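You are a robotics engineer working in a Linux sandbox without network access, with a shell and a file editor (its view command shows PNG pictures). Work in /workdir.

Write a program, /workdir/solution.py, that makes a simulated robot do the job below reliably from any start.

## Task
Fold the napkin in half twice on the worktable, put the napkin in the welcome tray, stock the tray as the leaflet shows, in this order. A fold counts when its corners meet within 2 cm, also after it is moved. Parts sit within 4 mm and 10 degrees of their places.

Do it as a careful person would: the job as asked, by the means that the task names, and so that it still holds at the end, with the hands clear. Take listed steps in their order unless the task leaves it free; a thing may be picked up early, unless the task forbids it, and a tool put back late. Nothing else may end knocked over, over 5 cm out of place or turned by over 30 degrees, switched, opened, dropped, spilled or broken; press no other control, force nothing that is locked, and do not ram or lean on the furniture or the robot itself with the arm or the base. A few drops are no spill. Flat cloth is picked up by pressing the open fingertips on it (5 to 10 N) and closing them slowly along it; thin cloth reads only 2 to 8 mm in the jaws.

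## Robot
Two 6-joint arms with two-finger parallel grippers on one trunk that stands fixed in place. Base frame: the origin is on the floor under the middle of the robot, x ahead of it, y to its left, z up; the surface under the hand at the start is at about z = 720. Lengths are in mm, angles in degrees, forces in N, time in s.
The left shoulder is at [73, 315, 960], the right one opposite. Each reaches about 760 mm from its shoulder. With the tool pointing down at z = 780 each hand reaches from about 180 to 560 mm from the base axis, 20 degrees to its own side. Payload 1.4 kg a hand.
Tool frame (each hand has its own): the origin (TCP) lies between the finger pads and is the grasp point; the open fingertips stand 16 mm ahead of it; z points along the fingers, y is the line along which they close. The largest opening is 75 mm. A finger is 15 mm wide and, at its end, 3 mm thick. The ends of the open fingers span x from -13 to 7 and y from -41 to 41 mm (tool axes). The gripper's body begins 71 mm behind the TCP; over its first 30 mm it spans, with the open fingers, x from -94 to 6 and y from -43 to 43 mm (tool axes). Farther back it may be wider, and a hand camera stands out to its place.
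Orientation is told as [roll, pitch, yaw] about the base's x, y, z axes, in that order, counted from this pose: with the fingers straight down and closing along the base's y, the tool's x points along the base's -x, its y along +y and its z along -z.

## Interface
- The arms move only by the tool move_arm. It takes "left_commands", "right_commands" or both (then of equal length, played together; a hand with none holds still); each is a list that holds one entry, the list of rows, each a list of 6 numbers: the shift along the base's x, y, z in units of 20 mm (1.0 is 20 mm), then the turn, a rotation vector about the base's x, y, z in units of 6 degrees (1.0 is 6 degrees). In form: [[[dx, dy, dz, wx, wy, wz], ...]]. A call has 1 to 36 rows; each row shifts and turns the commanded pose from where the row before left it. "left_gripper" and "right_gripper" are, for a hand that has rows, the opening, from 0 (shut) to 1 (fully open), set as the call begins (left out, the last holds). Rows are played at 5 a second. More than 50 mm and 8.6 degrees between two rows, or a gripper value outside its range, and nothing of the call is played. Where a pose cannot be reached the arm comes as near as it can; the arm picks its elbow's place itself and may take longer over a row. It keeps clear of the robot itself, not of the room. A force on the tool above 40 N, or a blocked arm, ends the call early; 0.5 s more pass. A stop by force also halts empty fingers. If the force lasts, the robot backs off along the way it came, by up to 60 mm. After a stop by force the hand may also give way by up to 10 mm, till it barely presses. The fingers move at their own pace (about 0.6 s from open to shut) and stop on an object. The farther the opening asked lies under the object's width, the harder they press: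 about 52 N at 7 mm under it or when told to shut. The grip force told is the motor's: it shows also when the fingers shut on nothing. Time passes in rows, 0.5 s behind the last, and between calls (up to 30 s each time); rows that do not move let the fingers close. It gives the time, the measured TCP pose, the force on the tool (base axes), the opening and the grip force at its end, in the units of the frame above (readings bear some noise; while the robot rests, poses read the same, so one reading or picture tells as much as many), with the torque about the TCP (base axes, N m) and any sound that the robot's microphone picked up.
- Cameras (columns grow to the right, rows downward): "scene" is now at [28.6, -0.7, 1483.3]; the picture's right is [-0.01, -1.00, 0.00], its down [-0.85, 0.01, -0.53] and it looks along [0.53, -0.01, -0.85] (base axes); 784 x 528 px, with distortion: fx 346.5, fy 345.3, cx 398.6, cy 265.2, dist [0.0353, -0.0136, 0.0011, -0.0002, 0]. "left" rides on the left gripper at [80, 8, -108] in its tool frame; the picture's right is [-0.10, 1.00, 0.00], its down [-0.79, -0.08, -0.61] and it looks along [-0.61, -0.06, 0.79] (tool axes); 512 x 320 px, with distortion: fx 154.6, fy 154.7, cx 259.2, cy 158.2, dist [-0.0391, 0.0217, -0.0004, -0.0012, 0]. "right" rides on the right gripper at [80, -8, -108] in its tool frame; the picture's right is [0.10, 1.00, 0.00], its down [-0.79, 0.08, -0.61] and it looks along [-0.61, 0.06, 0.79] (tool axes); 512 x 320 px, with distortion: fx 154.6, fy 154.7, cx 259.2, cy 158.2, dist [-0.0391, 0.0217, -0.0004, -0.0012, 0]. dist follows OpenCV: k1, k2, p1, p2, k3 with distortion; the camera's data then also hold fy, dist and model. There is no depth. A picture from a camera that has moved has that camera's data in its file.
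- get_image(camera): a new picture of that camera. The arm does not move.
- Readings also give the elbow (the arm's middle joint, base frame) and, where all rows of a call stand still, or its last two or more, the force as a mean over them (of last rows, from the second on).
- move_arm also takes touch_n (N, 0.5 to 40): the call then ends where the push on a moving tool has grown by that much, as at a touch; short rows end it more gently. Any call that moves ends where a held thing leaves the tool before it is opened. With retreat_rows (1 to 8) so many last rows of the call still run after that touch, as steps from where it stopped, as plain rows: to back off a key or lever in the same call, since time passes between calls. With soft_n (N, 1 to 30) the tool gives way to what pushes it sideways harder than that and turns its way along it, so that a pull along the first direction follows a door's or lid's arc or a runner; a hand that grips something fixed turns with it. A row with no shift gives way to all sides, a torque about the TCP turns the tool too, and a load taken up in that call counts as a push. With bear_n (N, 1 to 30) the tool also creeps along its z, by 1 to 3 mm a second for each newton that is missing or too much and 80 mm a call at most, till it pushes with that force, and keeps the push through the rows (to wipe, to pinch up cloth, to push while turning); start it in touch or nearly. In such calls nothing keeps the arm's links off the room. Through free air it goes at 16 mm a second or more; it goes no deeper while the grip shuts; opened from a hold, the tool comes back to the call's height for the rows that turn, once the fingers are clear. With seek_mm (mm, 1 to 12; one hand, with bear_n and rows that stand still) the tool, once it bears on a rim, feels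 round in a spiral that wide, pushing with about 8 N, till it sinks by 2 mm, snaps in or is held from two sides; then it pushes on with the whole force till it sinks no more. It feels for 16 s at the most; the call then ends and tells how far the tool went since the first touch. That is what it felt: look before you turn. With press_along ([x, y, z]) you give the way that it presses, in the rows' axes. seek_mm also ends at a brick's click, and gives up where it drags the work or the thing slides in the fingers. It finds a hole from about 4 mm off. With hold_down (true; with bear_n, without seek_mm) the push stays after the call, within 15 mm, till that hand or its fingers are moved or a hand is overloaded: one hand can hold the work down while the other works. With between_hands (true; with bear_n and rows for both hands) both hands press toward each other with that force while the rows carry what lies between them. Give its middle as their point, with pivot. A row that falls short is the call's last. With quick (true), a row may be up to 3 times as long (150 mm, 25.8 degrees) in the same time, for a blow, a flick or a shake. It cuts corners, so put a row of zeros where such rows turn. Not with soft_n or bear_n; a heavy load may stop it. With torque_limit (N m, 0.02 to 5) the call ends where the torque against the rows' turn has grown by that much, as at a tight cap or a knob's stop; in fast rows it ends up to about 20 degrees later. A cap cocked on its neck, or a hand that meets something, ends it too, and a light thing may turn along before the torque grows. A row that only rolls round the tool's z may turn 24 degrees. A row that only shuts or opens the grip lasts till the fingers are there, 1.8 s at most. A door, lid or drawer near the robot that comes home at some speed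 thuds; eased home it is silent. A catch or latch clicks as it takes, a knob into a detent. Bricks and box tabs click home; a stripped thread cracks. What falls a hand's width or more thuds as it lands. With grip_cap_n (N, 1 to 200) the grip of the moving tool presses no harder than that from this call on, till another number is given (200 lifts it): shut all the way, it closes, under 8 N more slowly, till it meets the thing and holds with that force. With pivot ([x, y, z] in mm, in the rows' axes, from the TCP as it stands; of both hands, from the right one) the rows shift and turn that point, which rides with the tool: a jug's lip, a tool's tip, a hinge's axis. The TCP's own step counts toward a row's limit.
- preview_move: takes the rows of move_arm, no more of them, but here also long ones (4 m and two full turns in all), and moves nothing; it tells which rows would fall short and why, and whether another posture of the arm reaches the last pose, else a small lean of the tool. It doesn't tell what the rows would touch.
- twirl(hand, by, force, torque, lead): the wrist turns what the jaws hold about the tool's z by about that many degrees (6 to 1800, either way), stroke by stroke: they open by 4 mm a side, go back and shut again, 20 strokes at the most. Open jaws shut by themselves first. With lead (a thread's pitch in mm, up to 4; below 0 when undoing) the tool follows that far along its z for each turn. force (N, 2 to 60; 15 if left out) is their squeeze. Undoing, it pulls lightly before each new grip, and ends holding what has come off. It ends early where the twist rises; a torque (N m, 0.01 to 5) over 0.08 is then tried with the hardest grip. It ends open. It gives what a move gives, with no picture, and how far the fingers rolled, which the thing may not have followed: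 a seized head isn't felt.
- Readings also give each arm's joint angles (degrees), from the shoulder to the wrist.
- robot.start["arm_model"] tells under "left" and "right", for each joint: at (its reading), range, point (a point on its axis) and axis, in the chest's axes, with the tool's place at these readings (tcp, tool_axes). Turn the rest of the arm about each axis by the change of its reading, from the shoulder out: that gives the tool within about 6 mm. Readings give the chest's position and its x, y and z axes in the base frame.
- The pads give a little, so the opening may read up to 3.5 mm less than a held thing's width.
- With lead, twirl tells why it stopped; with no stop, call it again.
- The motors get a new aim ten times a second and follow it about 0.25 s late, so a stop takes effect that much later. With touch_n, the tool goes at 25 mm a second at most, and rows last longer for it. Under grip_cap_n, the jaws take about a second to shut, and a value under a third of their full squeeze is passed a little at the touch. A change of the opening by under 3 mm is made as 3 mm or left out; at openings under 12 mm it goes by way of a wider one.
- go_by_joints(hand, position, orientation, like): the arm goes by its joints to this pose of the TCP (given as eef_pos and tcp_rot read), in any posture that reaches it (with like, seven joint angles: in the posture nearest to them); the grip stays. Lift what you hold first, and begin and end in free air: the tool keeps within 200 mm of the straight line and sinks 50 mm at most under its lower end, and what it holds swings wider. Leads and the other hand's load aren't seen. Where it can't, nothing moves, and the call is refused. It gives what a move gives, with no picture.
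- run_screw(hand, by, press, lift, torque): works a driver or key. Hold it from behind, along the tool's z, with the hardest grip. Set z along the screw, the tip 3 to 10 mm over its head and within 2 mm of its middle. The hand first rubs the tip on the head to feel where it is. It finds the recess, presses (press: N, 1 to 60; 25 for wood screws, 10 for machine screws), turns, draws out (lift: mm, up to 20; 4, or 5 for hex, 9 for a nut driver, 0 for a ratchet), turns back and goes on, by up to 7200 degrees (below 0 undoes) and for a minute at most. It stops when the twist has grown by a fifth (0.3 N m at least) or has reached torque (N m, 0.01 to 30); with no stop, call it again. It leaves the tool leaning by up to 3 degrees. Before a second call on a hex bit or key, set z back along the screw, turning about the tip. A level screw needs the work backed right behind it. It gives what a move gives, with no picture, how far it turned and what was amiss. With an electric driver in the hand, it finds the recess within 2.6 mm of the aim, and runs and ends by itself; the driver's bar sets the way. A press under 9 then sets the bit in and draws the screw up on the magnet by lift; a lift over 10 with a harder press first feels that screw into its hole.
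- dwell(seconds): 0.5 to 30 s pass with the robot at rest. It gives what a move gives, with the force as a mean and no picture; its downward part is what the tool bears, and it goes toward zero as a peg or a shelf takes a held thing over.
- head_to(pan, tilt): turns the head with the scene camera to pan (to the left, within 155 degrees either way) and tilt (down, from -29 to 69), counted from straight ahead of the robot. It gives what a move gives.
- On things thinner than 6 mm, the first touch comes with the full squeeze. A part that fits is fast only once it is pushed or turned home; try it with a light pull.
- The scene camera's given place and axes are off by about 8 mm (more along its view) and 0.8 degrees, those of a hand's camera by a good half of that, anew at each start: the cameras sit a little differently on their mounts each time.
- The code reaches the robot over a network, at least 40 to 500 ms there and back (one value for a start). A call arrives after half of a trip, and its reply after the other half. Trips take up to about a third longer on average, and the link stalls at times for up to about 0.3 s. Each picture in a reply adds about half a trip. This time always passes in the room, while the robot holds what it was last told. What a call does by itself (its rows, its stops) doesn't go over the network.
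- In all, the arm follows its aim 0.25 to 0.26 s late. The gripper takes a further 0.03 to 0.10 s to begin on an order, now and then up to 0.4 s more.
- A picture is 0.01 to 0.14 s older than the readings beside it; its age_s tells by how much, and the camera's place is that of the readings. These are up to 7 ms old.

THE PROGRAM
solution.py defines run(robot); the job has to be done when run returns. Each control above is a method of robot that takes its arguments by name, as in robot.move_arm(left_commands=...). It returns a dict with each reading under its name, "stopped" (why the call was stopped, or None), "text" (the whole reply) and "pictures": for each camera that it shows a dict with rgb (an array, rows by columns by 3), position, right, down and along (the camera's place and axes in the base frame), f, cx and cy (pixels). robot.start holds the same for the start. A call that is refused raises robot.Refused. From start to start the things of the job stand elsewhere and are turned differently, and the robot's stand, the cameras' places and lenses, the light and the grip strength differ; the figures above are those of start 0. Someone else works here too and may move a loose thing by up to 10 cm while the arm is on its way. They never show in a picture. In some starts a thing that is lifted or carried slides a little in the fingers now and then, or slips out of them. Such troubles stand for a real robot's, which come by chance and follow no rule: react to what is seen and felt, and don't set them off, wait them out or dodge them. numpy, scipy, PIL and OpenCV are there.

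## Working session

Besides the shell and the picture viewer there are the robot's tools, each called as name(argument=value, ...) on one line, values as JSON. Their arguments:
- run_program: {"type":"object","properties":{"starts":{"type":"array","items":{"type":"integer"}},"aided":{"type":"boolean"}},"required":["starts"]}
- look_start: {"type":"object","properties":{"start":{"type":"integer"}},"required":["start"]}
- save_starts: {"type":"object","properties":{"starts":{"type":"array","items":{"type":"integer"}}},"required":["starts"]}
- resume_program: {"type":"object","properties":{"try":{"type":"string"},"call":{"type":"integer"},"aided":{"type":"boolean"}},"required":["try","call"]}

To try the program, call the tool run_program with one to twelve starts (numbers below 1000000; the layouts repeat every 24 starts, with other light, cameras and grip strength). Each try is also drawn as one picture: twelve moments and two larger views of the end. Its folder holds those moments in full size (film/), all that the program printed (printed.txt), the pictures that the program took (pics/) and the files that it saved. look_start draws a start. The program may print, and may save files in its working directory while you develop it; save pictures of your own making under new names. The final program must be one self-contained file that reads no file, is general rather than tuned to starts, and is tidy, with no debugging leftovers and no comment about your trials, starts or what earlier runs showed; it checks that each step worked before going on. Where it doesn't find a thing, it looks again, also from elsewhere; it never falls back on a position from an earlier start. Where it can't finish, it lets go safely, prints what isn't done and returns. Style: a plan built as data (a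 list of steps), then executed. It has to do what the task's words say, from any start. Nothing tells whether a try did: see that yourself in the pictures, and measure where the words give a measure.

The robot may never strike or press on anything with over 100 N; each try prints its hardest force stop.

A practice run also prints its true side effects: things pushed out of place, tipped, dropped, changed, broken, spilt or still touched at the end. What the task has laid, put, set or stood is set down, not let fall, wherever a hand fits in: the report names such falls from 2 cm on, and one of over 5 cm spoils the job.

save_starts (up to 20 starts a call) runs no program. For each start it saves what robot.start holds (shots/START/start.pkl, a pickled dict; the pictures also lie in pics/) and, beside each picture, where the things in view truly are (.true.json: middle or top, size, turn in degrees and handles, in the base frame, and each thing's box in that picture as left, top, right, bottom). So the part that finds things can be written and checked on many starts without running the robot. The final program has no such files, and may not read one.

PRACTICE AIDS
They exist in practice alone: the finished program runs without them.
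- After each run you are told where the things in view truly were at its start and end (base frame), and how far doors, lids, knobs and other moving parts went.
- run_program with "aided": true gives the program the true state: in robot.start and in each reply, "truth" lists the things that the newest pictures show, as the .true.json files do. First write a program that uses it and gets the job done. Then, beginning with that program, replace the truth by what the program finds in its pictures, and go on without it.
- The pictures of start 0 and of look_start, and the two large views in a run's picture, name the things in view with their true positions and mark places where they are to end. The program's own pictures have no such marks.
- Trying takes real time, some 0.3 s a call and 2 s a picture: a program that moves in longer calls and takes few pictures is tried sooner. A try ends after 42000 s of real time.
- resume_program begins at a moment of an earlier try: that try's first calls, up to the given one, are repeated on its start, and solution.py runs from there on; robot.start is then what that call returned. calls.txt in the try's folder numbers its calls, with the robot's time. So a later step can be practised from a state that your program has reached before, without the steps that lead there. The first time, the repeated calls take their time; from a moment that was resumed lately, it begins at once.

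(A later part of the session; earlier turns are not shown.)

```bash
cd /workdir/dev; cat src/g_cloth.py; cat p_lab10.py; cat hl.py; cat nl.sh
```

```text
# ---------------------------------------------------------------- seeing the napkin

NAPKIN = 291.5
CHECK = 27.3


@dataclass
class Bend:
    """A convex bend of an outline: its point, the ways along the outline from it, and its angle."""
    point: np.ndarray
    ahead: np.ndarray
    behind: np.ndarray
    angle: float
    index: int

    @property
    def inward(self):
        return heading(bearing(self.ahead) + self.angle / 2)

    @property
    def hold(self):
        """Where to pinch it, and the hand's yaw."""
        inset = np.clip(19 / np.tan(np.radians(self.angle / 2)), 15, 38)
        return self.point + inset * self.inward, bearing(self.inward)


@dataclass
class Cloth:
    """The napkin's outline on the table, counter-clockwise, a point every two millimetres.

    `weave` holds, for each point, four times the direction of the checks beside it as a complex number.
    """
    outline: np.ndarray
    weave: np.ndarray
    mask: np.ndarray
    points: np.ndarray = None
    redness: np.ndarray = None

    def phase(self, point, across):
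        """How far a point lies beyond the middle of the nearest red stripe, counted along `across`."""
        d = self.points - point
        weights = np.exp(-(d @ across / 20) ** 2 / 2 - (d @ np.cross(Z, across) / 25) ** 2 / 2)
        return -np.angle((weights * self.redness) @ np.exp(2j * np.pi * (d @ across) / CHECK)) * CHECK / (2 * np.pi)

    def on_border(self, points, across):
        """The points moved along `across` onto the nearest border between a red and a white stripe."""
        phases = np.array([self.phase(point, across) for point in points])
        border = np.sign(np.sin(2 * np.pi * phases / CHECK).sum()) * CHECK / 4
        return [point + wrap(border - phase, CHECK) * across for point, phase in zip(points, phases)]

    @property
    def area(self):
        return cv2.contourArea(self.outline[:, :2].astype(np.float32))

    @property
    def middle(self):
        m = cv2.moments(self.outline[:, :2].astype(np.float32))
        return np.array([m['m10'] / m['m00'], m['m01'] / m['m00'], TABLE_Z])

    def corners(self):
        """The corners of the four straight sides that fit the outline best: near right, far right, far left, near left."""
        box = cv2.boxPoints(cv2.minAreaRect(self.outline[:, :2].astype(np.float32))).astype(float)
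        box = np.c_[box, np.full(4, TABLE_Z)]
        box = box[np.argsort([bearing(p - box.mean(0)) for p in box])]
        sides, tangents = [], np.roll(self.outline, -2, axis=0) - np.roll(self.outline, 2, axis=0)
        for a, b in zip(box, np.roll(box, -1, axis=0)):
            u = unit(b - a)
            n = np.cross(Z, u)
            s, d = (self.outline - a) @ u, (self.outline - a) @ n
            near = (np.abs(s / norm(b - a) - 0.5) < 0.42) & (d < 0.4 * np.abs((box - a) @ n).max()) & (tangents @ u > 6.5)
            slope, offset = np.polyfit(s[near], d[near], 1) if near.sum() > 5 else (0, 0)
            sides.append((a + offset * n, u + slope * n))
        return np.array([p + u * np.linalg.lstsq(np.c_[u, -v], q - p, rcond=None)[0][0]
                         for (p, u), (q, v) in zip(sides[-1:] + sides[:-1], sides)])

    def sides(self):
        """The lengths of the right, far, left and near side."""
        corners = self.corners()
        return np.linalg.norm(np.roll(corners, -1, axis=0) - corners, axis=1)

    def bends(self):
        n = 14
        ahead, behind = (np.roll(self.outline, k, axis=0) - self.outline for k in (-n, n))
        angles = np.degrees(np.arctan2(np.cross(ahead, behind)[:, 2], (ahead * behind).sum(1))) % 360
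        bends = []
        for i in np.flatnonzero((angles == ndimage.minimum_filter1d(angles, 2 * n + 1, mode='wrap')) & (angles < 165)):
            sides = [self.outline.take(i + way * np.arange(4, 24), axis=0, mode='wrap') for way in (1, -1)]
            u, v = (unit(side[10:].mean(0) - side[:10].mean(0)) for side in sides)
            along = np.linalg.lstsq(np.c_[u, -v], sides[1].mean(0) - sides[0].mean(0), rcond=None)[0][0]
            tip = sides[0].mean(0) + along * u - self.outline[i]
            bends.append(Bend(self.outline[i] + unit(tip) * min(norm(tip), 6), u, v, (bearing(v) - bearing(u)) % 360, i))
        return [bend for bend in bends if bend.angle < 165]

    def alignment(self, indices, way):
        """How well the checks beside these points of the outline follow a direction, from -1 to 1."""
        return (self.weave.take(indices, mode='wrap') * np.exp(-4j * np.radians(bearing(way)))).real.mean()

    def squareness(self, bend):
        """How much a bend looks like one of the napkin's own corners, from 0 to 1."""
        steps = np.arange(4, 24)
        aligned = min(self.alignment(bend.index + steps, bend.ahead), self.alignment(bend.index - steps, bend.behind))
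        return np.clip(aligned / 0.6, 0, 1) * np.clip((35 - abs(bend.angle - 88)) / 20, 0, 1)

    def hems(self):
        """Stretches of the outline between two bends as (merit, start, end). Long, straight ones along the checks are best."""
        found = []
        for a, b in itertools.permutations(self.bends(), 2):
            chord = b.point - a.point
            part = np.arange(a.index, a.index + (b.index - a.index) % len(self.outline)) % len(self.outline)
            if 110 < norm(chord) < 1.25 * NAPKIN and 2 * len(part) < 1.5 * norm(chord):
                off = np.abs((self.outline[part] - a.point) @ np.cross(Z, unit(chord)))
                merit = norm(chord) * (0.3 + 0.7 * self.alignment(part, chord)) - 2.5 * off.mean()
                merit += sum(50 * self.squareness(bend) - 0.4 * max(bend.angle - 100, 0) for bend in (a, b))
                found.append((merit - 3 * max(norm(chord) - NAPKIN - 14, 0), a, b))
        return sorted(found, key=lambda hem: -hem[0])

    def far_sides(self):
        """For a heap: pairs of bends, far enough apart for two hands, as (merit, right, left). The farthest are best."""
        return [(2 * (a.point[0] + b.point[0]), a, b) for a, b in itertools.permutations(self.bends(), 2)
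                if b.point[1] - a.point[1] > 105]


def stripe_phase(view, hidden_by, point, across):
    """How far a point of flat cloth lies beyond the middle of the nearest red stripe in a hand's picture."""
    s, d = np.meshgrid(np.arange(-1.5 * CHECK, 1.5 * CHECK + 0.1, 0.5), np.arange(-14, 15.0))
    uv = view.project(point + s[..., None] * across + d[..., None] * np.cross(Z, across))
    L, shown = logs(sample(view.rgb, uv)), sample(hidden_by.astype(np.float32), uv) < 0.01
    waves = np.stack([np.ones_like(s), np.cos(2 * np.pi * s / CHECK), np.sin(2 * np.pi * s / CHECK)], -1)
    _, cos, sin = np.linalg.lstsq(waves[shown], (L[..., 0] - L[..., 1])[shown], rcond=None)[0]
    HOOK('stripes', math.hypot(cos, sin), sample(view.rgb, uv) * shown[..., None], view)
    if math.hypot(cos, sin) < 0.03:
        raise Trouble('the napkin is not where it was seen')
    return -math.atan2(sin, cos) * CHECK / (2 * np.pi)


def find_cloth(view, table, ignored, height):
    """The largest patch of red and white checks on the table, outside the `ignored` cells; None if there is none."""
    points = table.points + (height - TABLE_Z) * Z
    uv = view.project(points)
    L = logs(sample(view.rgb.astype(np.float32), uv))
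    red, yellow = blur(L[..., 0] - L[..., 1], 0.5), blur(L[..., 1] - L[..., 2], 0.6)
    wood = table.known & view.shows(uv)
    paler = np.median(yellow[wood]) - yellow
    pale = (paler > 0.165) & (L.max(-1) > 3.7) & view.shows(uv) & ~ignored
    checks = shrink(pale & (red > np.median(red[wood]) + 0.3), 1)
    count, labels, stats, _ = cv2.connectedComponentsWithStats(shrink(grow(pale & grow(checks, 15), 1), 2).astype(np.uint8))
    if count < 2 or stats[1:, 4].max() * CELL ** 2 < 6000:
        return None
    core = ndimage.binary_fill_holes(grow(labels == 1 + stats[1:, 4].argmax(), 2) & pale)
    around = grow(core, 12) & ~grow(core, 6) & ~pale & ~ignored
    white = shrink(core, 1) & (red < local_mean(red, shrink(core, 1), 6))
    level = local_mean(yellow, around, 8)
    share = (level - yellow) / np.maximum(level - local_mean(yellow, white, 6), 0.1)
    mask = ndimage.binary_fill_holes(shrink(core, 2) | grow(core, 5) & (share > 0.5) & ~ignored)
    mask = grow(shrink(mask, 1), 1)
    fine = cv2.resize(blur(mask, 0.8), None, fx=2, fy=2) > 0.5
    contour = max(cv2.findContours(fine.astype(np.uint8), cv2.RETR_EXTERNAL, cv2.CHAIN_APPROX_NONE)[0], key=len)[:, 0]
    line = table.low + (contour[:, ::-1] - 0.5) * CELL / 2
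    line = ndimage.gaussian_filter1d(line, 1.5, axis=0, mode='wrap')
    if cv2.contourArea(line.astype(np.float32), True) < 0:
        line = line[::-1]
    marks = np.r_[0, np.cumsum(np.linalg.norm(np.diff(line, axis=0), axis=1))]
    line = resampled(line, marks, np.arange(0, marks[-1], 2))
    cells = tuple(np.clip((line - table.low) / CELL, 0, np.array(mask.shape) - 1).astype(int).T)
    inner = shrink(mask, 1)
    pattern = (red - local_mean(red, inner, 5)) * inner
    ways, power = np.arange(0, 180, 15), []
    for way in ways:
        phase = points @ heading(way) * 2 * np.pi / CHECK
        power.append(blur(blur(pattern * np.cos(phase), 6) ** 2 + blur(pattern * np.sin(phase), 6) ** 2, 4)[cells])
    weave = np.exp(4j * np.radians(ways)) @ power / (np.sum(power, axis=0) + 1e-9)
    weave /= np.abs(weave) + 0.15
    return Cloth(np.c_[line, np.full(len(line), TABLE_Z)], weave, mask, table.points[inner], pattern[inner])
import sys; sys.path.insert(0,'/workdir/dev')
from hl import *
LIMIT=2700
def late(): return time.time()-STATE['t0']>LIMIT
class Late(BaseException): pass
def heap_away(w):
    c=w.see_cloth(); A=w.right
    Q=w.choose_pinches({A:Pinch(c.middle,0,70,press=6)},80); w.pinch(Q,60)
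    R=A.pose[1]; bed=w.tray.bed-25*w.tray.axes[:,1]
    w.carry([{A:(at_height(nib_of(A.pose),900),R)},{A:(at_height(bed,900),R)},{A:(at_height(bed,750),R)}],pace=30,loaded=True); w.let_go([A],70)
def parts(w):
    w.survey(*PLAN[0].arguments); w.shift_tray()
    try: heap_away(w)
    except Trouble as e: log('heap',e)
    for items in LEAFLET.values(): w.stock_all(*items)
    w.check_stock()
def napkin(w):
    plan=PLAN[:7+startno()%2]
    while True:
        w.carry_out(plan); log('NAPKIN DONE',nap_state()); w.handlings=0; plan=plan[-5-startno()%2:]
        if time.time()-STATE['t0']>LIMIT-400: return
class Lab(Job):
    def observe(s):
        if late(): raise Late
        super().observe()
    def is_packet(s): return (np.abs(s.measures()[0]-143)<19).all()
    def fold_again(s):
        store(s,f"fold2_{STATE['n']}"); Job_fold_again(s)
    def stock(s,k,p):
        store(s,f'before{p}')
        try: super().stock(k,p)
        except Trouble as e: log('FAIL',k.name,e)
    def pat(s):
        Job_pat(s)
        for a in STATE['P']: keep(s.glance(a),'closeup',pose=a.pose,hand=a.own_pixels()); s.look(a)
Job_fold_again,Job_pat=Job.fold_again,Job.pat
for st in PLAN:
    if st.shape is Job.is_packet: st.shape=Lab.is_packet
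    if st.work is Job.fold_again: st.work=Lab.fold_again
    if st.work is Job.pat: st.work=Lab.pat
def stage_hooks(w,other):
    def hook(tag,*a):
        other(tag,*a)
        if tag in('pressed','shut','lifted','hang','down') and any(p.exact for p in STATE.get('P',{}).values()):
            keep(w.body.picture('scene').placed(w.head.p,w.head.R),'stage',stage=tag,layers=w.layers,pinches=list(STATE['P'].values()),poses=[x.pose for x in STATE['P']],openings=[x.opening for x in STATE['P']])
            if tag in('shut','lifted') and w.layers==2:
                for x in w.arms: keep(w.glance(x),'hstage',stage=tag,arm=x.name,pose=x.pose,hand=x.own_pixels())
            log('  STAGE',w.layers,tag,nap_state())
    return hook
def go(robot,mode):
    w=Lab(robot); part_hooks(w,stage_hooks(w,nap_hooks(w)))
    try: mode(w)
    except Late: log('LATE')
@guarded
def run(robot): go(robot,parts if startno()//24%2 else napkin)
"""logging for the real flow: truth is used for the logs alone"""
from hs import *
import hs
KN={'schnapps flask':FLASK,'cranberry jam jar':CRANBERRY,'apricot jam jar':APRICOT,'little honey jar':HONEY,'pewter cup':CUP,'souvenir cow bell':BELL,'wooden heart':HEART}
OFF=np.zeros(3)
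def tpart(kind,near):
    T=[t for t in STATE['truth'] or [] if KN.get(t['name']) is kind and 'centre' in t]
    return min(T,key=lambda t:norm(t['centre']+OFF-near)) if T else None
def perr(p):
    t=tpart(p.kind,p.middle)
    if not t: return '?'
    return f"{p.middle-t['centre']-OFF} tilt {np.degrees(np.arccos(clamp(p.pose[1][2,2]))):.0f}/{t['tilt']}"
def toff(kind,pocket,near):
    t=tpart(kind,near); y=truth('welcome tray')
    if not(t and y): return '?'
    T=Tray(np.array(y['centre'],float),y['yaw']); s=Tray.seat(T.rack,pocket)[0]
    return f"{np.array(t['centre'])-s-kind.height/2*Z} tilt {t['tilt']}"+(f" yaw {wrap(t['yaw']-y['yaw'],180):.0f}" if kind.slab else '')
def part_hooks(w,other=None):
    def hook(tag,*a):
        if tag=='sight':
            p,s,v=a; log('SIGHT',p.kind.name,'err',perr(s),'moved',s.middle-p.middle,f'score {s.score:.0f} fit {s.fit:.2f}'); STATE['pics'][-1].update(parts=[s],what='sight')
        elif tag=='atpick':
            arm,pick,mv=a; STATE['mv']=mv; log('PICK',arm.name,mv.hold.kind.name,'ypl',ypl(pick.pose[1]),'w',mv.hold.width,'pad',mv.hold.pad[2],'open',pick.opening,f'cost {mv.cost:.1f}','err',arm.pose[0]-pick.pose[0],'goal',mv.goal.pocket,mv.goal.pose[0])
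        elif tag=='inhand':
            h,foot,fit,v,pose,hand=a; p=replace(h,foot=foot).part_at(pose)
            log('  inhand',f'fit {fit:.2f}','shift',foot[0]-h.foot[0],'turn',np.degrees(turn_of(foot[1]@h.foot[1].T)),'err',perr(p))
            if STATE['pics'][-1]['view'] is not v: keep(v,'glance',pose=pose)
            STATE['pics'][-1].update(parts=[p],what='inhand',hold=h,hand=hand,tool=pose)
        elif tag=='level': log('  level',a[0])
        elif tag=='rack':
            r,fit,v,b=a; log('  rack',f'fit {fit:.2f}',r[0]-w.tray.rack[0],np.degrees(turn_of(r[1]@w.tray.axes.T))); STATE['pics'][-1]['view'] is v and STATE['pics'][-1].update(rack=r,seated=dict(w.seated))
        elif tag=='off': mv=STATE['mv']; log('  OFF',a[0],'true',toff(mv.hold.kind,mv.goal.pocket,a[1].pose[0]))
        elif tag in('down','over','rim') and len(a)>1:
            f=unit(flat(-a[1][1]@a[0].camera.p)); d=a[0].pose[0]-a[1][0]; log('  '+tag.upper(),np.array([d@f,d@np.cross(Z,f),d[2]]),'F',a[0].force)
        elif tag=='set': log('  SET',a[0].hold.part_at(a[0].pose).pose[0]-a[1][0],'F',a[0].force)
        elif tag=='kept': log('  KEPT',round(angle_between(a[0].foot[1],a[1].foot[1])),a[1].foot[0]-a[0].foot[0])
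        elif tag=='inpocket':
            s,seat,v,pocket=a; keep(v,'glance',what='seated',parts=[s],seat=seat,pocket=pocket,hand=w.right.own_pixels(),seated=dict(w.seated)); R=seat[1].T@s.pose[1]
            log('INPOCKET',s.kind.name,sits_in(s,seat),s.pose[0]-seat[0],f'tilt {np.degrees(np.arccos(clamp(R[2,2]))):.0f} yaw {wrap(bearing(R[:,0]),180):.0f} fit {s.fit:.2f} score {s.score:.0f} true',toff(s.kind,pocket,s.middle))
        elif tag=='seated': log('SEATED',a[0].name); dump()
        elif tag=='final': p,k=a; log('FINAL',p.kind.name,f'{p.fit:.2f} {p.score:.0f}',toff(p.kind,k,p.middle))
        elif tag=='trouble': log('TROUBLE',a[0],[l.split('in ')[-1] for l in traceback.format_exc().split('\n') if 'File' in l][-4:]); dump()
        elif other: other(tag,*a)
    sol.HOOK=hook
_obs=Worker.observe
def obs(s):
    t0=time.process_time(); _obs(s); T=[t for t in STATE['truth'] or [] if t['name']=='worktable']
    if T: OFF[:2]=(s.table.low+s.table.high)/2-T[0]['top'][:2]
    y=truth('welcome tray'); STATE['pics'][-1].update(parts=list(map(replace,s.loose)),cloth=s.cloth,tray=s.tray)
    bad=[f'{p.kind.name[:5]} {p.score:.0f} {perr(p)}' for p in s.loose if p.score<SURE or not tpart(p.kind,p.middle) or norm(p.middle-tpart(p.kind,p.middle)['centre']-OFF)>8] if y else [f'{p.kind.name[:5]} {p.score:.0f} {p.middle}' for p in s.loose if p.score<SURE]
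    log(f'OBSERVE cpu {time.process_time()-t0:.1f}',*([ 'tray',(s.tray.centre-y['centre']-OFF)[:2],round(wrap(s.tray.yaw-y['yaw']),1),y['centre'][:2],y['yaw']] if y else []),*bad)
Worker.observe=obs
hs.nap=lambda *a:None
def store(w,name):
    r=w.body.robot; w.body.robot=w.body.last=None; pickle.dump((w.__dict__,OFF),open(name+'.pkl','wb')); w.body.robot=r; log('SAVED',name,'after call',STATE['n'])
def restored(cls,robot,path):
    w=cls.__new__(cls); w.__dict__,OFF[:]=pickle.load(open(path,'rb')); w.body.robot=robot; return w
Kind.__reduce__=lambda k:(kind_named,(k.name,))
def kind_named(n): return [k for k in KN.values() if k.name==n][0]

def nap_state():
    t=truth('napkin')
    if not t or 'own_corners' not in t: return '?'
    oc=OC(); xy=max(norm((a-b)[:2]) for a in oc for b in oc)
    return f"gaps {gaps()} xy {xy:.0f} z {(oc[:,2]-720).round().astype(int).tolist()}"
def nap_hooks(w):
    def hook(tag,*a):
        if tag=='plan':
            STATE['P']=a[0]; [p for p in STATE['pics'] if p['tag']=='scene'][-1].update(pinches=list(a[0].values())); log('PLAN',w.handlings,[(x.name[0],p.point.round(),round(p.yaw),p.lean) for x,p in a[0].items()])
        elif tag=='note': log('NOTE',a[0])
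        elif tag=='stripes': STATE['stripes']=a
        elif tag=='miss':
            when,arm,pinch,miss=a; amp,patch,v=STATE['stripes']; keep(v,'stripes',what=when,patch=patch,miss=miss,pose=arm.pose,pinch=pinch,opening=arm.opening); d=nib_of(arm.pose)-pinch.point
            log(f'  MISS {when} {arm.name} op {pinch.opening} {miss:.1f} amp {amp:.2f} believed {d@heading(pinch.yaw+90):.1f} along {d@heading(pinch.yaw):.1f} z {d[2]:.1f} roll {np.degrees(arm.pose[1][2,1]):.1f}')
        elif tag in('shut','lifted') and any(p.exact for p in STATE.get('P',{}).values()): log('  ',tag,*[f'{x.name[0]} open {x.opening}' for x in STATE['P']])
        elif tag=='did':
            STATE['pics'][-1].update(what=a[0].work.__name__,ok=a[1]); log('DID',a[0].work.__name__,a[1],nap_state()); dump()
    return hook
_see=ClothWork.see_cloth
def see_cloth(s):
    c=_see(s); STATE['pics'][-1].update(grips=list(s.grips),layers=s.layers,open_corner=s.open_corner,seen=True)
    try: m=s.measures(); log('CLOTH',f'area {c.area/NAPKIN**2:.2f} sides',m[0].round(),'blunt',m[1].round(),nap_state())
    except Exception as e: log('CLOTH',e)
    return c
ClothWork.see_cloth=see_cloth
#!/bin/bash
# compact napkin log
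for r in "$@"; do echo == $r; grep -E "CLOTH|DID|TROUBLE|NAPKIN DONE|stopped|PICK|FAIL|Traceback" /workdir/runs/$r/log.txt | python3 -c "
import sys,re
last=None; out=[]
for l in sys.stdin:
    n=l.split()[0][1:]
    if 'CLOTH' in l:
        m=re.search(r'area (\S+) sides \[(.*?)\] blunt \[(.*?)\] (gaps \[.*?\])?',l)
        if not m: out.append(l.strip()[:60]); continue
        if m[4]==last and last: continue
        last=m[4]; a=float(m[1]); f=lambda s:','.join(s.replace('.',' ').split())
        out.append(f'{n}:{m[1][1:]}'+(f'({f(m[2])}|{f(m[3])})' if a>0.87 else '')); keep=f'({f(m[2])}|{f(m[3])})'
    elif 'DID' in l:
        w=l.split(); g=re.search(r'gaps \[(.*?)\] xy (\d+)',l); g=g and g[1].split(', ')
        out.append(f'{w[4].upper()}={w[5][0]}'+(keep+' g'+','.join(map(str,sorted(map(int,g))[:2] if w[4] in('fold_once','swivel') else [max(map(int,g))])) if w[4]!='spread' and g else '')+'\n   ')
    elif 'TROUBLE' in l: out.append('T:'+l.split('TROUBLE ')[1].split('[')[0][:44].strip())
    elif 'stopped' in l: out.append(n+':STOP'+(re.search(r'\d+ N',l) or [l[20:70]])[0])
    elif 'PICK' in l: out.append('pick:'+l.split()[5])
    else: out.append(l.strip()[:100]+'\n')
print(' '.join(out))
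"; done
```

```bash
cd /workdir/dev; ls ../runs | grep ^085; ./nl.sh $(ls ../runs | grep -E '^085_start9(1|2)') | cut -c1-700
```

```text
085_start912
085_start914
085_start918
085_start921
085_start923
085_start925
085_start926
085_start928
085_start939
085_start940
085_start943
085_start944
== 085_start912
16:.20 38:.50 59:.87 76:.89(280,246,277,296|12,1,3,1) 96:.96(291,278,283,294|5,1,0,4) SPREAD=T
    133:.50 FOLD_ONCE=T(149,291,145,291|6,2,3,3) g2,6
    146:.50 SWIVEL=T(147,295,145,285|3,5,4,1) g2,7
    184:.28 FOLD_AGAIN=F(150,144,164,162|8,3,1,22) g37
    203:.54 224:.37 243:.65 263:.89(271,265,272,291|9,4,2,5) T:the napkin is not in the fingers 277:.90(270,280,275,281|3,3,7,2) SPREAD=F
    296:.83 314:.96(281,283,292,290|7,1,7,9) SPREAD=T
    347:.50 FOLD_ONCE=T(146,290,146,295|6,1,2,5) g4,13
    361:.50 SWIVEL=T(143,295,146,292|1,6,5,6) g6,14
    394:.27 FOLD_AGAIN=T(149,144,161,155|7,3,1,17) g26
    405:.27 PAT=T(148,144,162,155|8,3,2,16) g26
    [405 936s 2188r] NAPKIN DONE gaps [16, 19, 14, 7, 26, 12] xy 26 z [4, 12, 7, 4]
 425:.22 445:.22
== 085_start914
16:.21 39:.75 58:.92(287,276,266,294|7,12,1,5) 78:.94(289,272,277,297|10,2,4,9) SPREAD=T
    136:.51 FOLD_ONCE=T(153,290,148,292|8,5,1,7) g13,18
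    150:.49 SWIVEL=T(141,290,146,297|7,7,2,4) g14,19
    194:.27 FOLD_AGAIN=T(157,142,159,159|9,6,3,18) g46
    206:.27 PAT=T(157,143,158,157|9,6,5,15) g46
    [206 469s 996r] NAPKIN DONE gaps [46, 14, 27, 9, 21, 37] xy 46 z [1, 1, 3, 1]
 227:.29 248:.30 268:.38 285:.82 T:the napkin is not in the fingers 300:.82 321:.87 339:.82 358:.84 379:.79 397:.75
== 085_start918
29:.20 pick:apricot 45:.22 67:.70 86:.80 107:.97(277,279,297,297|6,1,2,18) 124:.89(279,265,263,298|3,4,2,6) 144:.93(274,270,293,293|11,0,2,14) SPREAD=T
    197:.51 FOLD_ONCE=T(147,293,149,297|5,2,6,9) g13,24
    210:.50 SWIVEL=T(143,295,142,301|4,5,3,4) g14,24
    264:.26 FOLD_AGAIN=T(156,141,154,149|5,5,2,4) g24
    278:.26 PAT=T(156,142,154,149|6,5,2,4) g24
    [278 636s 1292r] NAPKIN DONE gaps [24, 4, 15, 12, 15, 14] xy 24 z [4, 7, 1, 1]
 298:.41 317:.39 337:.38 357:.39 377:.81 395:.77 415:.77 434:.70
== 085_start921
28:.20 pick:cup 66:.58 84:.75 104:.79 121:.76 141:.79 160:.90(278,261,280,300|17,27,5,4) 180:.94(272,276,288,297|7,1,6,13) SPREAD=T
    210:.51 FOLD_ONCE=T(152,291,149,293|5,1,1,12) g12,16
    224:.51 SWIVEL=T(146,295,146,297|2,3,4,9) g13,16
    268:.26 FOLD_AGAIN=T(150,146,151,151|7,2,3,4) g23
    280:.26 PAT=T(151,147,151,151|8,2,3,6) g19
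    298:.27 PUT_IN_TRAY=T(152,145,152,158|4,6,3,10) g27
    [298 671s 1429r] NAPKIN DONE gaps [8, 27, 6, 25, 11, 22] xy 26 z [8, 12, 14, 20]
 315:.45 324:STOP! stopped in row 1 (left hand): the held thing lef 324:STOPstopped stopped in row 1 (left hand): the held thi 337:.63 360:.85 378:.83 398:.84 420:.90(275,250,285,299|11,7,4,16) 438:.92(275,278,276,289|9,2,5,1) SPREAD=T
    476:.49 FOLD_ONCE=T(142,289,143,296|6,2,5,12) g4,19
    488:.47 SWIVEL=F(132,292,141,299|1,6,2,12) g4,18
   
== 085_start923
27:.20 pick:apricot 65:.69 82:.77 104:.93(292,289,276,271|6,7,6,7) 124:.90(264,282,277,282|6,7,5,2) 144:.97(293,285,281,291|6,8,2,6) SPREAD=T
    184:.50 FOLD_ONCE=T(145,294,143,295|6,6,0,5) g4,4
    197:.49 SWIVEL=T(142,292,141,298|2,5,2,4) g4,4
    242:.26 FOLD_AGAIN=T(155,143,151,150|6,1,2,3) g13
    254:.26 PAT=T(156,143,151,149|7,1,3,2) g13
    271:.27 PUT_IN_TRAY=F(167,139,151,153|11,10,5,2) g17
    279:STOP! stopped in row 5 (right hand): the held thing le 279:STOPstopped stopped in row 5 (right hand): the held th T:stopped in row 5 (right hand): the held thin 284:.27 301:.25 321:.36 341:.43 365:.62 385:.87 404:.85 421:.90(263,282,273,288|12,9,5,2) 440:.97(289,279,286,295|4,3,6,5) SPREAD=T
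   
== 085_start925
27:.21 50:.58 69:.81 90:.88(270,256,283,292|12,3,1,6) 107:.88(272,270,274,276|2,0,2,5) 127:.91(280,265,274,299|12,4,4,6) 146:.89(269,274,267,290|1,8,3,3) 165:.87 186:.86 205:.91(271,268,284,293|9,3,6,3) SPREAD=T
    236:.50 FOLD_ONCE=T(149,288,142,296|9,1,2,12) g7,13
    250:.50 SWIVEL=F(144,287,145,301|8,1,1,3) g7,15
    256:STOPstopped stopped in row 1 (left hand): the arm was  T:a hand fell short of its way T:the left hand cannot reach 295:.44 313:.51 337:.63 358:.62 378:.86 T:the napkin is not in the fingers 393:.82 413:.90(266,281,273,286|6,5,1,14) 433:.77
== 085_start926
16:.20 37:.65 57:.93(276,267,288,293|16,5,4,8) 75:.81 96:.91(252,278,293,295|10,1,16,8) 117:.90(287,239,287,299|8,1,6,11) 134:.82 155:.83 172:.75 192:.85 209:.83 228:.78 247:.73 267:.80 285:.74 305:.80 324:.75 345:.77 363:.73 382:.79
== 085_start928
16:.20 38:.59 57:.86 76:.96(287,283,280,290|5,10,2,2) SPREAD=T
    113:.51 FOLD_ONCE=T(148,292,148,291|9,6,1,4) g3,28
    128:.50 SWIVEL=F(143,302,142,293|2,6,4,3) g2,28
    T:the left hand cannot reach 157:.49 179:.41 197:.45 215:.41 232:.46 243:STOP! stopped in row 9 (left hand): the held thing lef 243:STOPstopped stopped in row 9 (left hand): the held thi T:stopped in row 9 (left hand): the held thing T:the napkin is not seen [248 603s 1291r] Traceback (most recent call last):
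 Traceback (most recent call last):
 w.carry_out(plan); log('NAPKIN DONE',nap_state()); w.handlings=0; plan=plan[-5-startno()%2:]
```

```bash
cd /workdir/dev; sed -n 150,370p src/c_arms.py; cat hs.py | head -70
```

```text
        fingers = FINGER + [0, opening / 2, 0, 0]
        hand = np.vstack([fingers, fingers * [1, -1, 1, 1], HAND])
        bend = P[3] + 0.73 * turn(0.24 * A[2]) @ (P[2] - P[3])
        links = [*np.linspace(P[3], bend, 5), *np.linspace(bend, P[2], 3)[1:], *np.linspace(P[2], P[1], 4)[1:3], P[4], P[4] + 30 * unit(P[4] - P[5])]
        return np.vstack([p + hand[:, :3] @ R.T, links]), np.r_[hand[:, 3], 45, 48, 50, 50, 60, 60, 60, 55, 55, 36, 36]

    def own_pixels(self):
        """Where the hand shows in its camera's picture."""
        camera, fingers = self.camera.moved(self.mount), FINGER + [0, self.opening / 2, 0, 0]
        mask = np.zeros(camera.rgb.shape[:2], np.uint8)
        for spheres in (fingers, fingers * [1, -1, 1, 1], HAND[:9]):
            points = spheres[:, None, :3] + spheres[:, None, 3:] * np.vstack([np.eye(3), -np.eye(3)])
            cv2.fillConvexPoly(mask, cv2.convexHull(np.round(camera.project(points.reshape(-1, 3))).astype(np.int32)), 1)
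        return mask > 0

    def along_line(self, *poses):
        """The joints' track for straight moves through the poses."""
        track, a = [self.q], self.pose
        for b in poses:
            n = int(max(norm(b[0] - a[0]) / 20, angle_between(a[1], b[1]) / 6)) + 1
            for t in np.arange(1, n + 1) / n:
                q = self.joints(blend(a, b, t), 4.0 if t < 1 else 1.0)
                if q is not None:
                    track.extend(np.linspace(track[-1], q, int(np.abs(q - track[-1]).max() / 0.2) + 2)[1:])
            if q is None:
                raise Trouble(f'the {self.name} hand cannot reach {b[0].round()}')
            a = b
        return np.array(track)

    def along_joints(self, *stops):
        """The joints' track for even turns through the given joint angles."""
        track = [self.q]
        for q in stops:
            track.extend(np.linspace(track[-1], q, int(np.abs(q - track[-1]).max() / 0.08) + 2)[1:])
        return np.array(track)

    def effort(self, track, pace):
        """For each point of a track, the rows that it takes to get there."""
        poses = [self.chain.pose(q) for q in track]
        steps = [max(norm(b[0] - a[0]) / pace, angle_between(a[1], b[1]) / min(6.0, 0.3 * pace), 1e-6)
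                 for a, b in zip(poses, poses[1:])]
        return np.r_[0, np.cumsum(steps)]

    def commands(self, track, pressing, bear):
        """The joint commands that make the joints follow a track in spite of their friction, with the force `bear` on the way."""
        lead = self.lag if pressing else np.clip(self.lag - self.strain(track[0], bear), -1.35 * SLACK, 1.35 * SLACK)
        held, commands = track[0].copy(), [track[0] + self.lag]
        for q in track[1:]:
            moving = np.abs(q - held) > np.radians(0.04)
            way = np.sign(q - held)
            lead = np.where(moving & (way * lead < 0.7 * SLACK), way * SLACK, lead)
            held = np.where(moving, q, held)
            commands.append(np.clip(q + lead + self.strain(q, bear), self.chain.low + 0.004, self.chain.high - 0.004))
        return np.array(commands)

    def strain(self, q, force):
        """How far the joint commands must lead for the tool to push with a force."""
        if force is None:
            return 0.0
        at, _, P, A = self.chain.frames(q)
        return GIVE * (np.cross(A, at - P) @ force)

    def fine_command(self, goal, stiffness):
        """The joint command for a last small correction. Only joints that do more good than harm take part."""
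        p, R = self.to_read(goal)
        at, Rat, P, A = self.chain.frames(self.q)
        J = np.vstack([np.cross(A, at - P).T, A.T]) * stiffness[:, None]
        e = np.r_[p - at, turn_of(R @ Rat.T)] * stiffness
        choices = []
        for used in itertools.product((False, True), repeat=6):
            K = J * used
            step = np.linalg.solve(K.T @ K + 300 * np.eye(6), K.T @ e)
            onward = step * self.lag > 0.6 * SLACK_BACK * np.abs(step)
            scatter = K * np.where(onward, SCATTER_ON, SCATTER_BACK)
            choices.append((norm(e - K @ step) ** 2 + 0.7 * (scatter ** 2).sum(), step, onward))
        _, step, onward = min(choices, key=lambda c: c[0])
        way = np.sign(step)
        back = way * (SLACK_BACK + 0.5 * np.clip(way * self.lag + SLACK_BACK, -0.006, 0.002))
        lead = np.where(onward, self.lag - way * np.minimum(SLIP, 0.5 * np.abs(step)), back)
        return self.q + step + np.where(step == 0, self.lag, lead)


def resampled(track, marks, at):
    return np.array([np.interp(at, marks, column) for column in track.T]).T


def rows_between(poses):
    return np.array([np.r_[(b[0] - a[0]) / 20, np.degrees(turn_of(b[1] @ a[1].T)) / 6] for a, b in zip(poses, poses[1:])])


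class Body:
    """The robot: moves in true poses, and pictures with their true cameras."""

    def __init__(self, robot):
        self.robot = robot
        self.left, self.right = Arm('left', robot.start), Arm('right', robot.start)
        self.arms = (self.left, self.right)

    def call(self, control, **arguments):
        try:
            reply = getattr(self.robot, control)(**arguments)
        except self.robot.Refused as refusal:
            raise Trouble(f'{control} was refused: {refusal}')
        if 'left_eef_pos' in reply:
            for arm in self.arms:
                arm.update(reply)
        return reply

    def picture(self, camera):
        return View(self.call('get_image', camera=camera)['pictures'][camera])

    def play(self, tracks, pace=35.0, rest=1, grips=None, push=None, bear=None, pressing=False, loaded=False, **options):
        """Plays joint tracks together, at about `pace` mm a row. Returns why they ended early, if they did.

        The forces in `push` are built up in the rows of `rest`. With `pressing` a push that the hands already exert is kept.
        `loaded` hands may be held back by what they touch.
        """
        efforts = {arm: arm.effort(track, pace) for arm, track in tracks.items()}
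        n = int(np.ceil(1.2 * max(e[-1] for e in efforts.values())))
        t = np.linspace(0, 1, n + 1)
        t = np.r_[t - 0.1 * np.sin(2 * np.pi * t) * min(1, 6 / n), np.ones(rest)]
        paths = {arm: resampled(track, efforts[arm], t * efforts[arm][-1]) for arm, track in tracks.items()}
        commands = {arm: arm.commands(path, pressing, bear) for arm, path in paths.items()}
        if push is not None:
            for arm, c in commands.items():
                c[-rest:] += np.linspace(0, 1, rest + 1)[1:, None] * arm.strain(tracks[arm][-1], push[arm])
        while True:
            rows = {arm: rows_between([arm.chain.pose(q) for q in c]) for arm, c in commands.items()}
            too_long = np.flatnonzero(np.any([(np.linalg.norm(r[:, :3], axis=1) > 2.4) | (np.linalg.norm(r[:, 3:], axis=1) > 1.4)
                                              for r in rows.values()], axis=0))
            if not len(too_long):
                break
            commands = {arm: np.insert(c, too_long + 1, (c[too_long] + c[too_long + 1]) / 2, axis=0) for arm, c in commands.items()}
        count = len(next(iter(rows.values())))
        for part in np.array_split(np.arange(count), (count + 35) // 36):
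            arguments = {arm.name + '_commands': [r[part].tolist()] for arm, r in rows.items()}
            arguments.update({arm.name + '_gripper': float(np.clip(g / FULL_OPENING, 0, 1)) for arm, g in (grips or {}).items() if arm in tracks})
            reply = self.call('move_arm', **arguments, **options)
            if reply['stopped'] or 'out of reach' in reply['text']:
                for arm in tracks:
                    arm.lag = np.zeros(6)
                return reply['stopped'] or SHORT
        for arm in tracks:
            arm.lag = commands[arm][-1] - arm.q
            if not pressing and not loaded and bear is None:
                steps = np.diff(paths[arm][max(n - 4, 0):n + 1], axis=0)
                last = steps.sum(0)
                sure = (np.abs(last) > np.radians(1.0)) & (np.abs(steps).sum(0) < 1.01 * np.abs(last))
                give = np.radians(0.3)
                middle, half = np.where(sure, np.sign(last) * SLACK, 0), np.where(sure, give, SLACK + give)
                arm.lag = np.clip(arm.lag, middle - half, middle + half)
        return None

    def follow(self, tracks, **options):
        """Plays joint tracks that have to run to about their end."""
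        for _ in range(3):
            why = self.play(tracks, **options)
            if why != SHORT:
                break
            if all(norm(arm.chain.pose(track[-1])[0] - arm.read[0]) < 25 for arm, track in tracks.items()):
                return
            passed = {arm: min(np.abs(track - arm.q).max(1).argmin() + 1, len(track) - 1) for arm, track in tracks.items()}
            tracks = {arm: arm.along_joints(*track[passed[arm]:]) for arm, track in tracks.items()}
        if why:
            raise Trouble(why)

    def move(self, ways, **options):
        """Straight moves through poses, for one arm or both."""
        self.follow({arm: arm.along_line(*poses) for arm, poses in ways.items()}, **options)

    def settle(self, goals, within=1.0, rounds=4, upright=0.5, degrees=1.5):
        """Small moves until the hands are at their goals. `upright` weighs errors in height."""
        stiffness = np.r_[1, 1, upright, [np.degrees(within / degrees)] * 3]
        for _ in range(rounds):
            errors = {arm: np.r_[goal[0] - arm.pose[0], turn_of(goal[1] @ arm.pose[1].T)] * stiffness
                      for arm, goal in goals.items()}
            commands = {arm: arm.fine_command(goals[arm], stiffness) for arm, e in errors.items()
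                        if max(norm(e[:3]), norm(e[3:])) > within}
            arguments = {}
            for arm, command in commands.items():
                path = np.linspace(arm.q + arm.lag, command, 3)
                if np.abs(path[-1] - path[0]).max() > 1e-4:
                    rows = rows_between([arm.chain.pose(q) for q in path[[0, 1, 2, 2]]])
                    arguments[arm.name + '_commands'] = [rows.tolist()]
            if not arguments:
                return
            stopped = self.call('move_arm', **arguments)['stopped']
            for arm, command in commands.items():
                arm.lag = np.zeros(6) if stopped else np.clip(command - arm.q, -2 * SLACK, 2 * SLACK)

    def grip(self, openings, rows=2, **options):
        arguments = {}
        for arm, opening in openings.items():
            arguments[arm.name + '_commands'] = [[[0.0] * 6] * rows]
            arguments[arm.name + '_gripper'] = float(np.clip(opening / FULL_OPENING, 0, 1))
        return self.call('move_arm', **arguments, **options)

    def bear_down(self, arm, force, rows, **options):
        """Lets a hand sink till it pushes with a force."""
        reply = self.call('move_arm', **{arm.name + '_commands': [[[0.0] * 6] * rows]}, bear_n=force, press_along=[0, 0, -1], **options)
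        arm.lag = np.zeros(6)
        return reply

    def look(self, arm, table, covered):
        """A hand's picture with its true camera. Its match with the map teaches the arm where it is."""
        given = self.picture(arm.name)
        R = given.R @ arm.camera.R.T
        read = given.p - R @ arm.camera.p, R
        if arm.opening > FULL_OPENING - 0.5 and len(arm.backdrops) < 16:
            arm.fit_mount(given.rgb)
        guess = arm.view_from(arm.to_true(read), given)
        settled = len(arm.fixes) > 2
        view, fit, spread = table.locate(guess, covered, not arm.fixes)
        if arm.fixes and fit < 0.6:
            view, fit, spread = max((view, fit, spread), table.locate(guess, covered, True), key=lambda match: match[1])
        close = norm(view.p - guess.p) < 25 and angle_between(view.R, guess.R) < 3
        self.last_fit = fit, view, guess, spread
        if fit > 0.62 and (close or not settled or fit > 0.8):
            arm.fixes.append((read, view, spread * (0.3 / (1.1 - fit)) ** -2))
            arm.weights = None
        return arm.view_from(arm.to_true(read), given)
"""dev harness: logging wrappers round the built module"""
import sys,pickle,time,os,traceback
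sys.path.insert(0,'/workdir/dev')
import sol
from sol import *
np.set_printoptions(precision=1,suppress=True,linewidth=200)
_F=None; STATE=dict(n=0,t=0,truth=None,t0=time.time(),pics=[])
def log(*a):
    global _F
    if _F is None: _F=open('log.txt','w')
    _F.write(f"[{STATE['n']} {STATE['t']:.0f}s {time.time()-STATE['t0']:.0f}r] "+' '.join(str(x) for x in a)+'\n');_F.flush()
_call=Body.call
def call(self,control,**k):
    r=_call(self,control,**k); STATE['n']+=1; self.last=r if 'left_eef_pos' in r else getattr(self,'last',None); STATE['t']=r.get('time_s',STATE['t'])
    if r.get('truth') is not None: STATE['truth']=r['truth']
    if control!='preview_move':
      for l in r['text'].split('\n'):
        if any(w in l for w in('reach','sound','touch','left the','slip','heard')): log('   !',l[:160])
    if r['stopped']: log('   stopped',r['stopped'])
    return r
Body.call=call
def truth(name):
    T=[t for t in STATE['truth'] or [] if t['name']==name and 'centre' in t]
    return T[0] if T else None
def ypl(R):
    a=Rotation.from_matrix(R@DOWN.T).as_euler('xyz',degrees=True); return np.array([a[2],-a[1],a[0]])
def keep(view,tag,**k):
    STATE['pics'].append(dict(n=STATE['n'],view=view,tag=tag,truth=STATE['truth'],**k))
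_look=Body.look
def look(self,arm,*a,**k):
    v=_look(self,arm,*a,**k); fit,w,g,sp=self.last_fit
    log(f'  look {arm.name} fit {fit:.2f} innov',w.p-g.p,np.degrees(turn_of(w.R@g.R.T)),'resid',w.p-v.p,'at',arm.pose[0],ypl(arm.pose[1]),'mount',arm.mount,f'{arm.tip_match:.2f}')
    keep(v,arm.name,pose=arm.pose,read=arm.read,opening=arm.opening,fit=fit,raw=w)
    return v
Body.look=look
def dump(): pickle.dump(STATE['pics'],open('pics.pkl','wb'))
def guarded(f):
    def run(robot):
        if 'arm_model' not in robot.start:
            pass
        try: f(robot)
        except Exception: log(traceback.format_exc()); print('EXC',traceback.format_exc()[-300:])
        finally: dump()
    return run

def setup(robot):
    """aided dev start: park, level, map in the true frame"""
    b=Body(robot)
    b.play({a:a.along_joints(a.joints(park(a))) for a in b.arms}); b.call('head_to',pan=0,tilt=58)
    head,mid=level_on_table(b.picture('scene'))
    off=flat(mid-[t for t in STATE['truth'] if t['name']=='worktable'][0]['top'][:2]); log('map off',off)
    head=head.moved(-off); M=TableMap(mid-off[:2])
    t=truth('welcome tray'); d=(M.points-t['centre'])@turn(np.radians(t['yaw'])*Z)
    cov=(abs(d[...,0])<140)&(abs(d[...,1])<200); M.add(head,cov)
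    return b,head,M,cov
def park(a): return np.array([150,a.side*555,1000.]),tool(a.side*70,10)
def startno(): return int(os.getcwd().split('start')[-1])

def tsolids():
    if STATE.get('sid') is not STATE['all']: STATE['sid']=STATE['all']; STATE['sol']=_tsolids()
    return STATE['sol']
def _tsolids():
    out=[]
    for t in STATE['all']:
        if 'centre' in t and 'size' in t and t['name']!='napkin':
            R=turn(np.radians(t['yaw'])*Z); h=np.array(t['size'])/2; c=np.array(t['centre'])
            if t.get('tilt',0)>45: h=np.array([h[2],h[2],h[0]]) if 'flask' not in t['name'] else np.array([45,45,20])
            if t['name']=='welcome tray': out+=Tray(c,t['yaw']).solids(); continue
            if 'leaflet' in t['name']: out.append(Solid(c+[50,0,0],R,h-[0,50,0])); continue
            out.append(Solid(c,R,h))
```

```bash
cd /workdir/dev; sed -n 70,140p hs.py | grep -n -A6 -E "def (gaps|OC|variant)"; for s in 912 914 918 921 923 925 928; do echo $s; grep -E "DID (spread|fold_once) " ../runs/085_start$s/log.txt | cut -c1-140; done; ls -la ../runs/085_start9{12,14,18,21,23,25,28}/pics.pkl ../runs/08[678]*/pics.pkl; ls ../runs/085_start928 ../runs/085_start928/pics | head -20
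```

```text
37:def variant():
38-    L=open('/workdir/dev/variants.txt').read().strip().split('\n'); open('/workdir/dev/variants.txt','w').write('\n'.join(L[1:])); log('VARIANT',L[0]); return eval(L[0])
39:def OC(): return np.array(truth('napkin')['own_corners'],float)
40:def gaps():
41-    oc=OC(); return [round(norm(oc[i]-oc[j])) for i,j in ((0,1),(2,3),(1,2),(3,0),(0,2),(1,3))]
42-def hooks(w):
43-    def hook(tag,pinches=None):
44-        if tag=='plan':
45-            STATE['pics'][-1]['poses']=[p.pose for p in pinches.values()]; log('PLAN',[(p.point.round(),round(p.yaw),p.lean) for p in pinches.values()]); return
46-        log('  ',tag,*[f'{a.name[0]} open {a.opening} nib {nib_of(a.pose)}' for a in w.arms])
912
[97 255s 584r] DID spread True gaps [288, 291, 283, 296, 410, 408] xy 410 z [2, 1, 11, 2]
[133 317s 708r] DID fold_once True gaps [2, 6, 296, 293, 295, 294] xy 296 z [3, 2, 1, 7]
[278 674s 1524r] DID spread False gaps [288, 282, 277, 280, 408, 389] xy 408 z [3, 14, 6, 2]
[315 770s 1719r] DID spread True gaps [294, 284, 280, 289, 412, 398] xy 412 z [1, 14, 2, 15]
[347 827s 1851r] DID fold_once True gaps [293, 296, 13, 4, 300, 290] xy 300 z [5, 15, 5, 5]
914
[79 218s 444r] DID spread True gaps [266, 294, 278, 278, 402, 386] xy 402 z [1, 12, 3, 12]
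[136 319s 665r] DID fold_once True gaps [291, 291, 18, 13, 289, 293] xy 293 z [1, 1, 8, 13]
918
[145 388s 728r] DID spread True gaps [286, 287, 276, 281, 413, 385] xy 413 z [13, 1, 15, 1]
[197 478s 888r] DID fold_once True gaps [24, 13, 272, 296, 297, 272] xy 296 z [2, 4, 19, 7]
921
[181 450s 892r] DID spread True gaps [271, 287, 269, 286, 408, 378] xy 408 z [3, 13, 1, 13]
[210 500s 996r] DID fold_once True gaps [12, 16, 294, 284, 293, 284] xy 294 z [5, 1, 1, 13]
[439 1036s 2420r] DID spread True gaps [279, 275, 278, 293, 405, 390] xy 405 z [1, 1, 1, 1]
[476 1095s 2579r] DID fold_once True gaps [19, 4, 283, 293, 297, 280] xy 297 z [5, 4, 11, 12]
923
[145 364s 701r] DID spread True gaps [265, 295, 290, 281, 407, 393] xy 407 z [1, 1, 1, 1]
[184 431s 839r] DID fold_once True gaps [294, 294, 4, 4, 297, 291] xy 297 z [5, 11, 13, 5]
[441 1056s 2541r] DID spread True gaps [271, 297, 292, 291, 410, 404] xy 410 z [9, 4, 4, 1]
925
[206 556s 1152r] DID spread True gaps [255, 277, 285, 282, 402, 374] xy 402 z [15, 1, 15, 2]
[236 615s 1275r] DID fold_once True gaps [13, 7, 290, 293, 300, 283] xy 299 z [23, 19, 1, 2]
928
[77 190s 417r] DID spread True gaps [274, 296, 284, 290, 413, 396] xy 413 z [5, 8, 1, 2]
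[113 250s 532r] DID fold_once True gaps [281, 293, 28, 3, 291, 282] xy 293 z [1, 16, 12, 3]
-rw-r--r-- 1 agent agent 11625578 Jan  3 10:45 ../runs/086_start918/pics.pkl
-rw-r--r-- 1 agent agent  7554425 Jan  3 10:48 ../runs/087_start918/pics.pkl
-rw-r--r-- 1 agent agent 17341606 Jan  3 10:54 ../runs/088_start918/pics.pkl
../runs/085_start928:
calls.txt
film.png
log.txt
printed.txt
solution.pyls: cannot access '../runs/085_start912/pics.pkl': No such file or directory
ls: cannot access '../runs/085_start914/pics.pkl': No such file or directory
ls: cannot access '../runs/085_start918/pics.pkl': No such file or directory
ls: cannot access '../runs/085_start921/pics.pkl': No such file or directory
ls: cannot access '../runs/085_start923/pics.pkl': No such file or directory
ls: cannot access '../runs/085_start925/pics.pkl': No such file or directory
ls: cannot access '../runs/085_start928/pics.pkl': No such file or directory
ls: cannot access '../runs/085_start928/pics': No such file or directory
```

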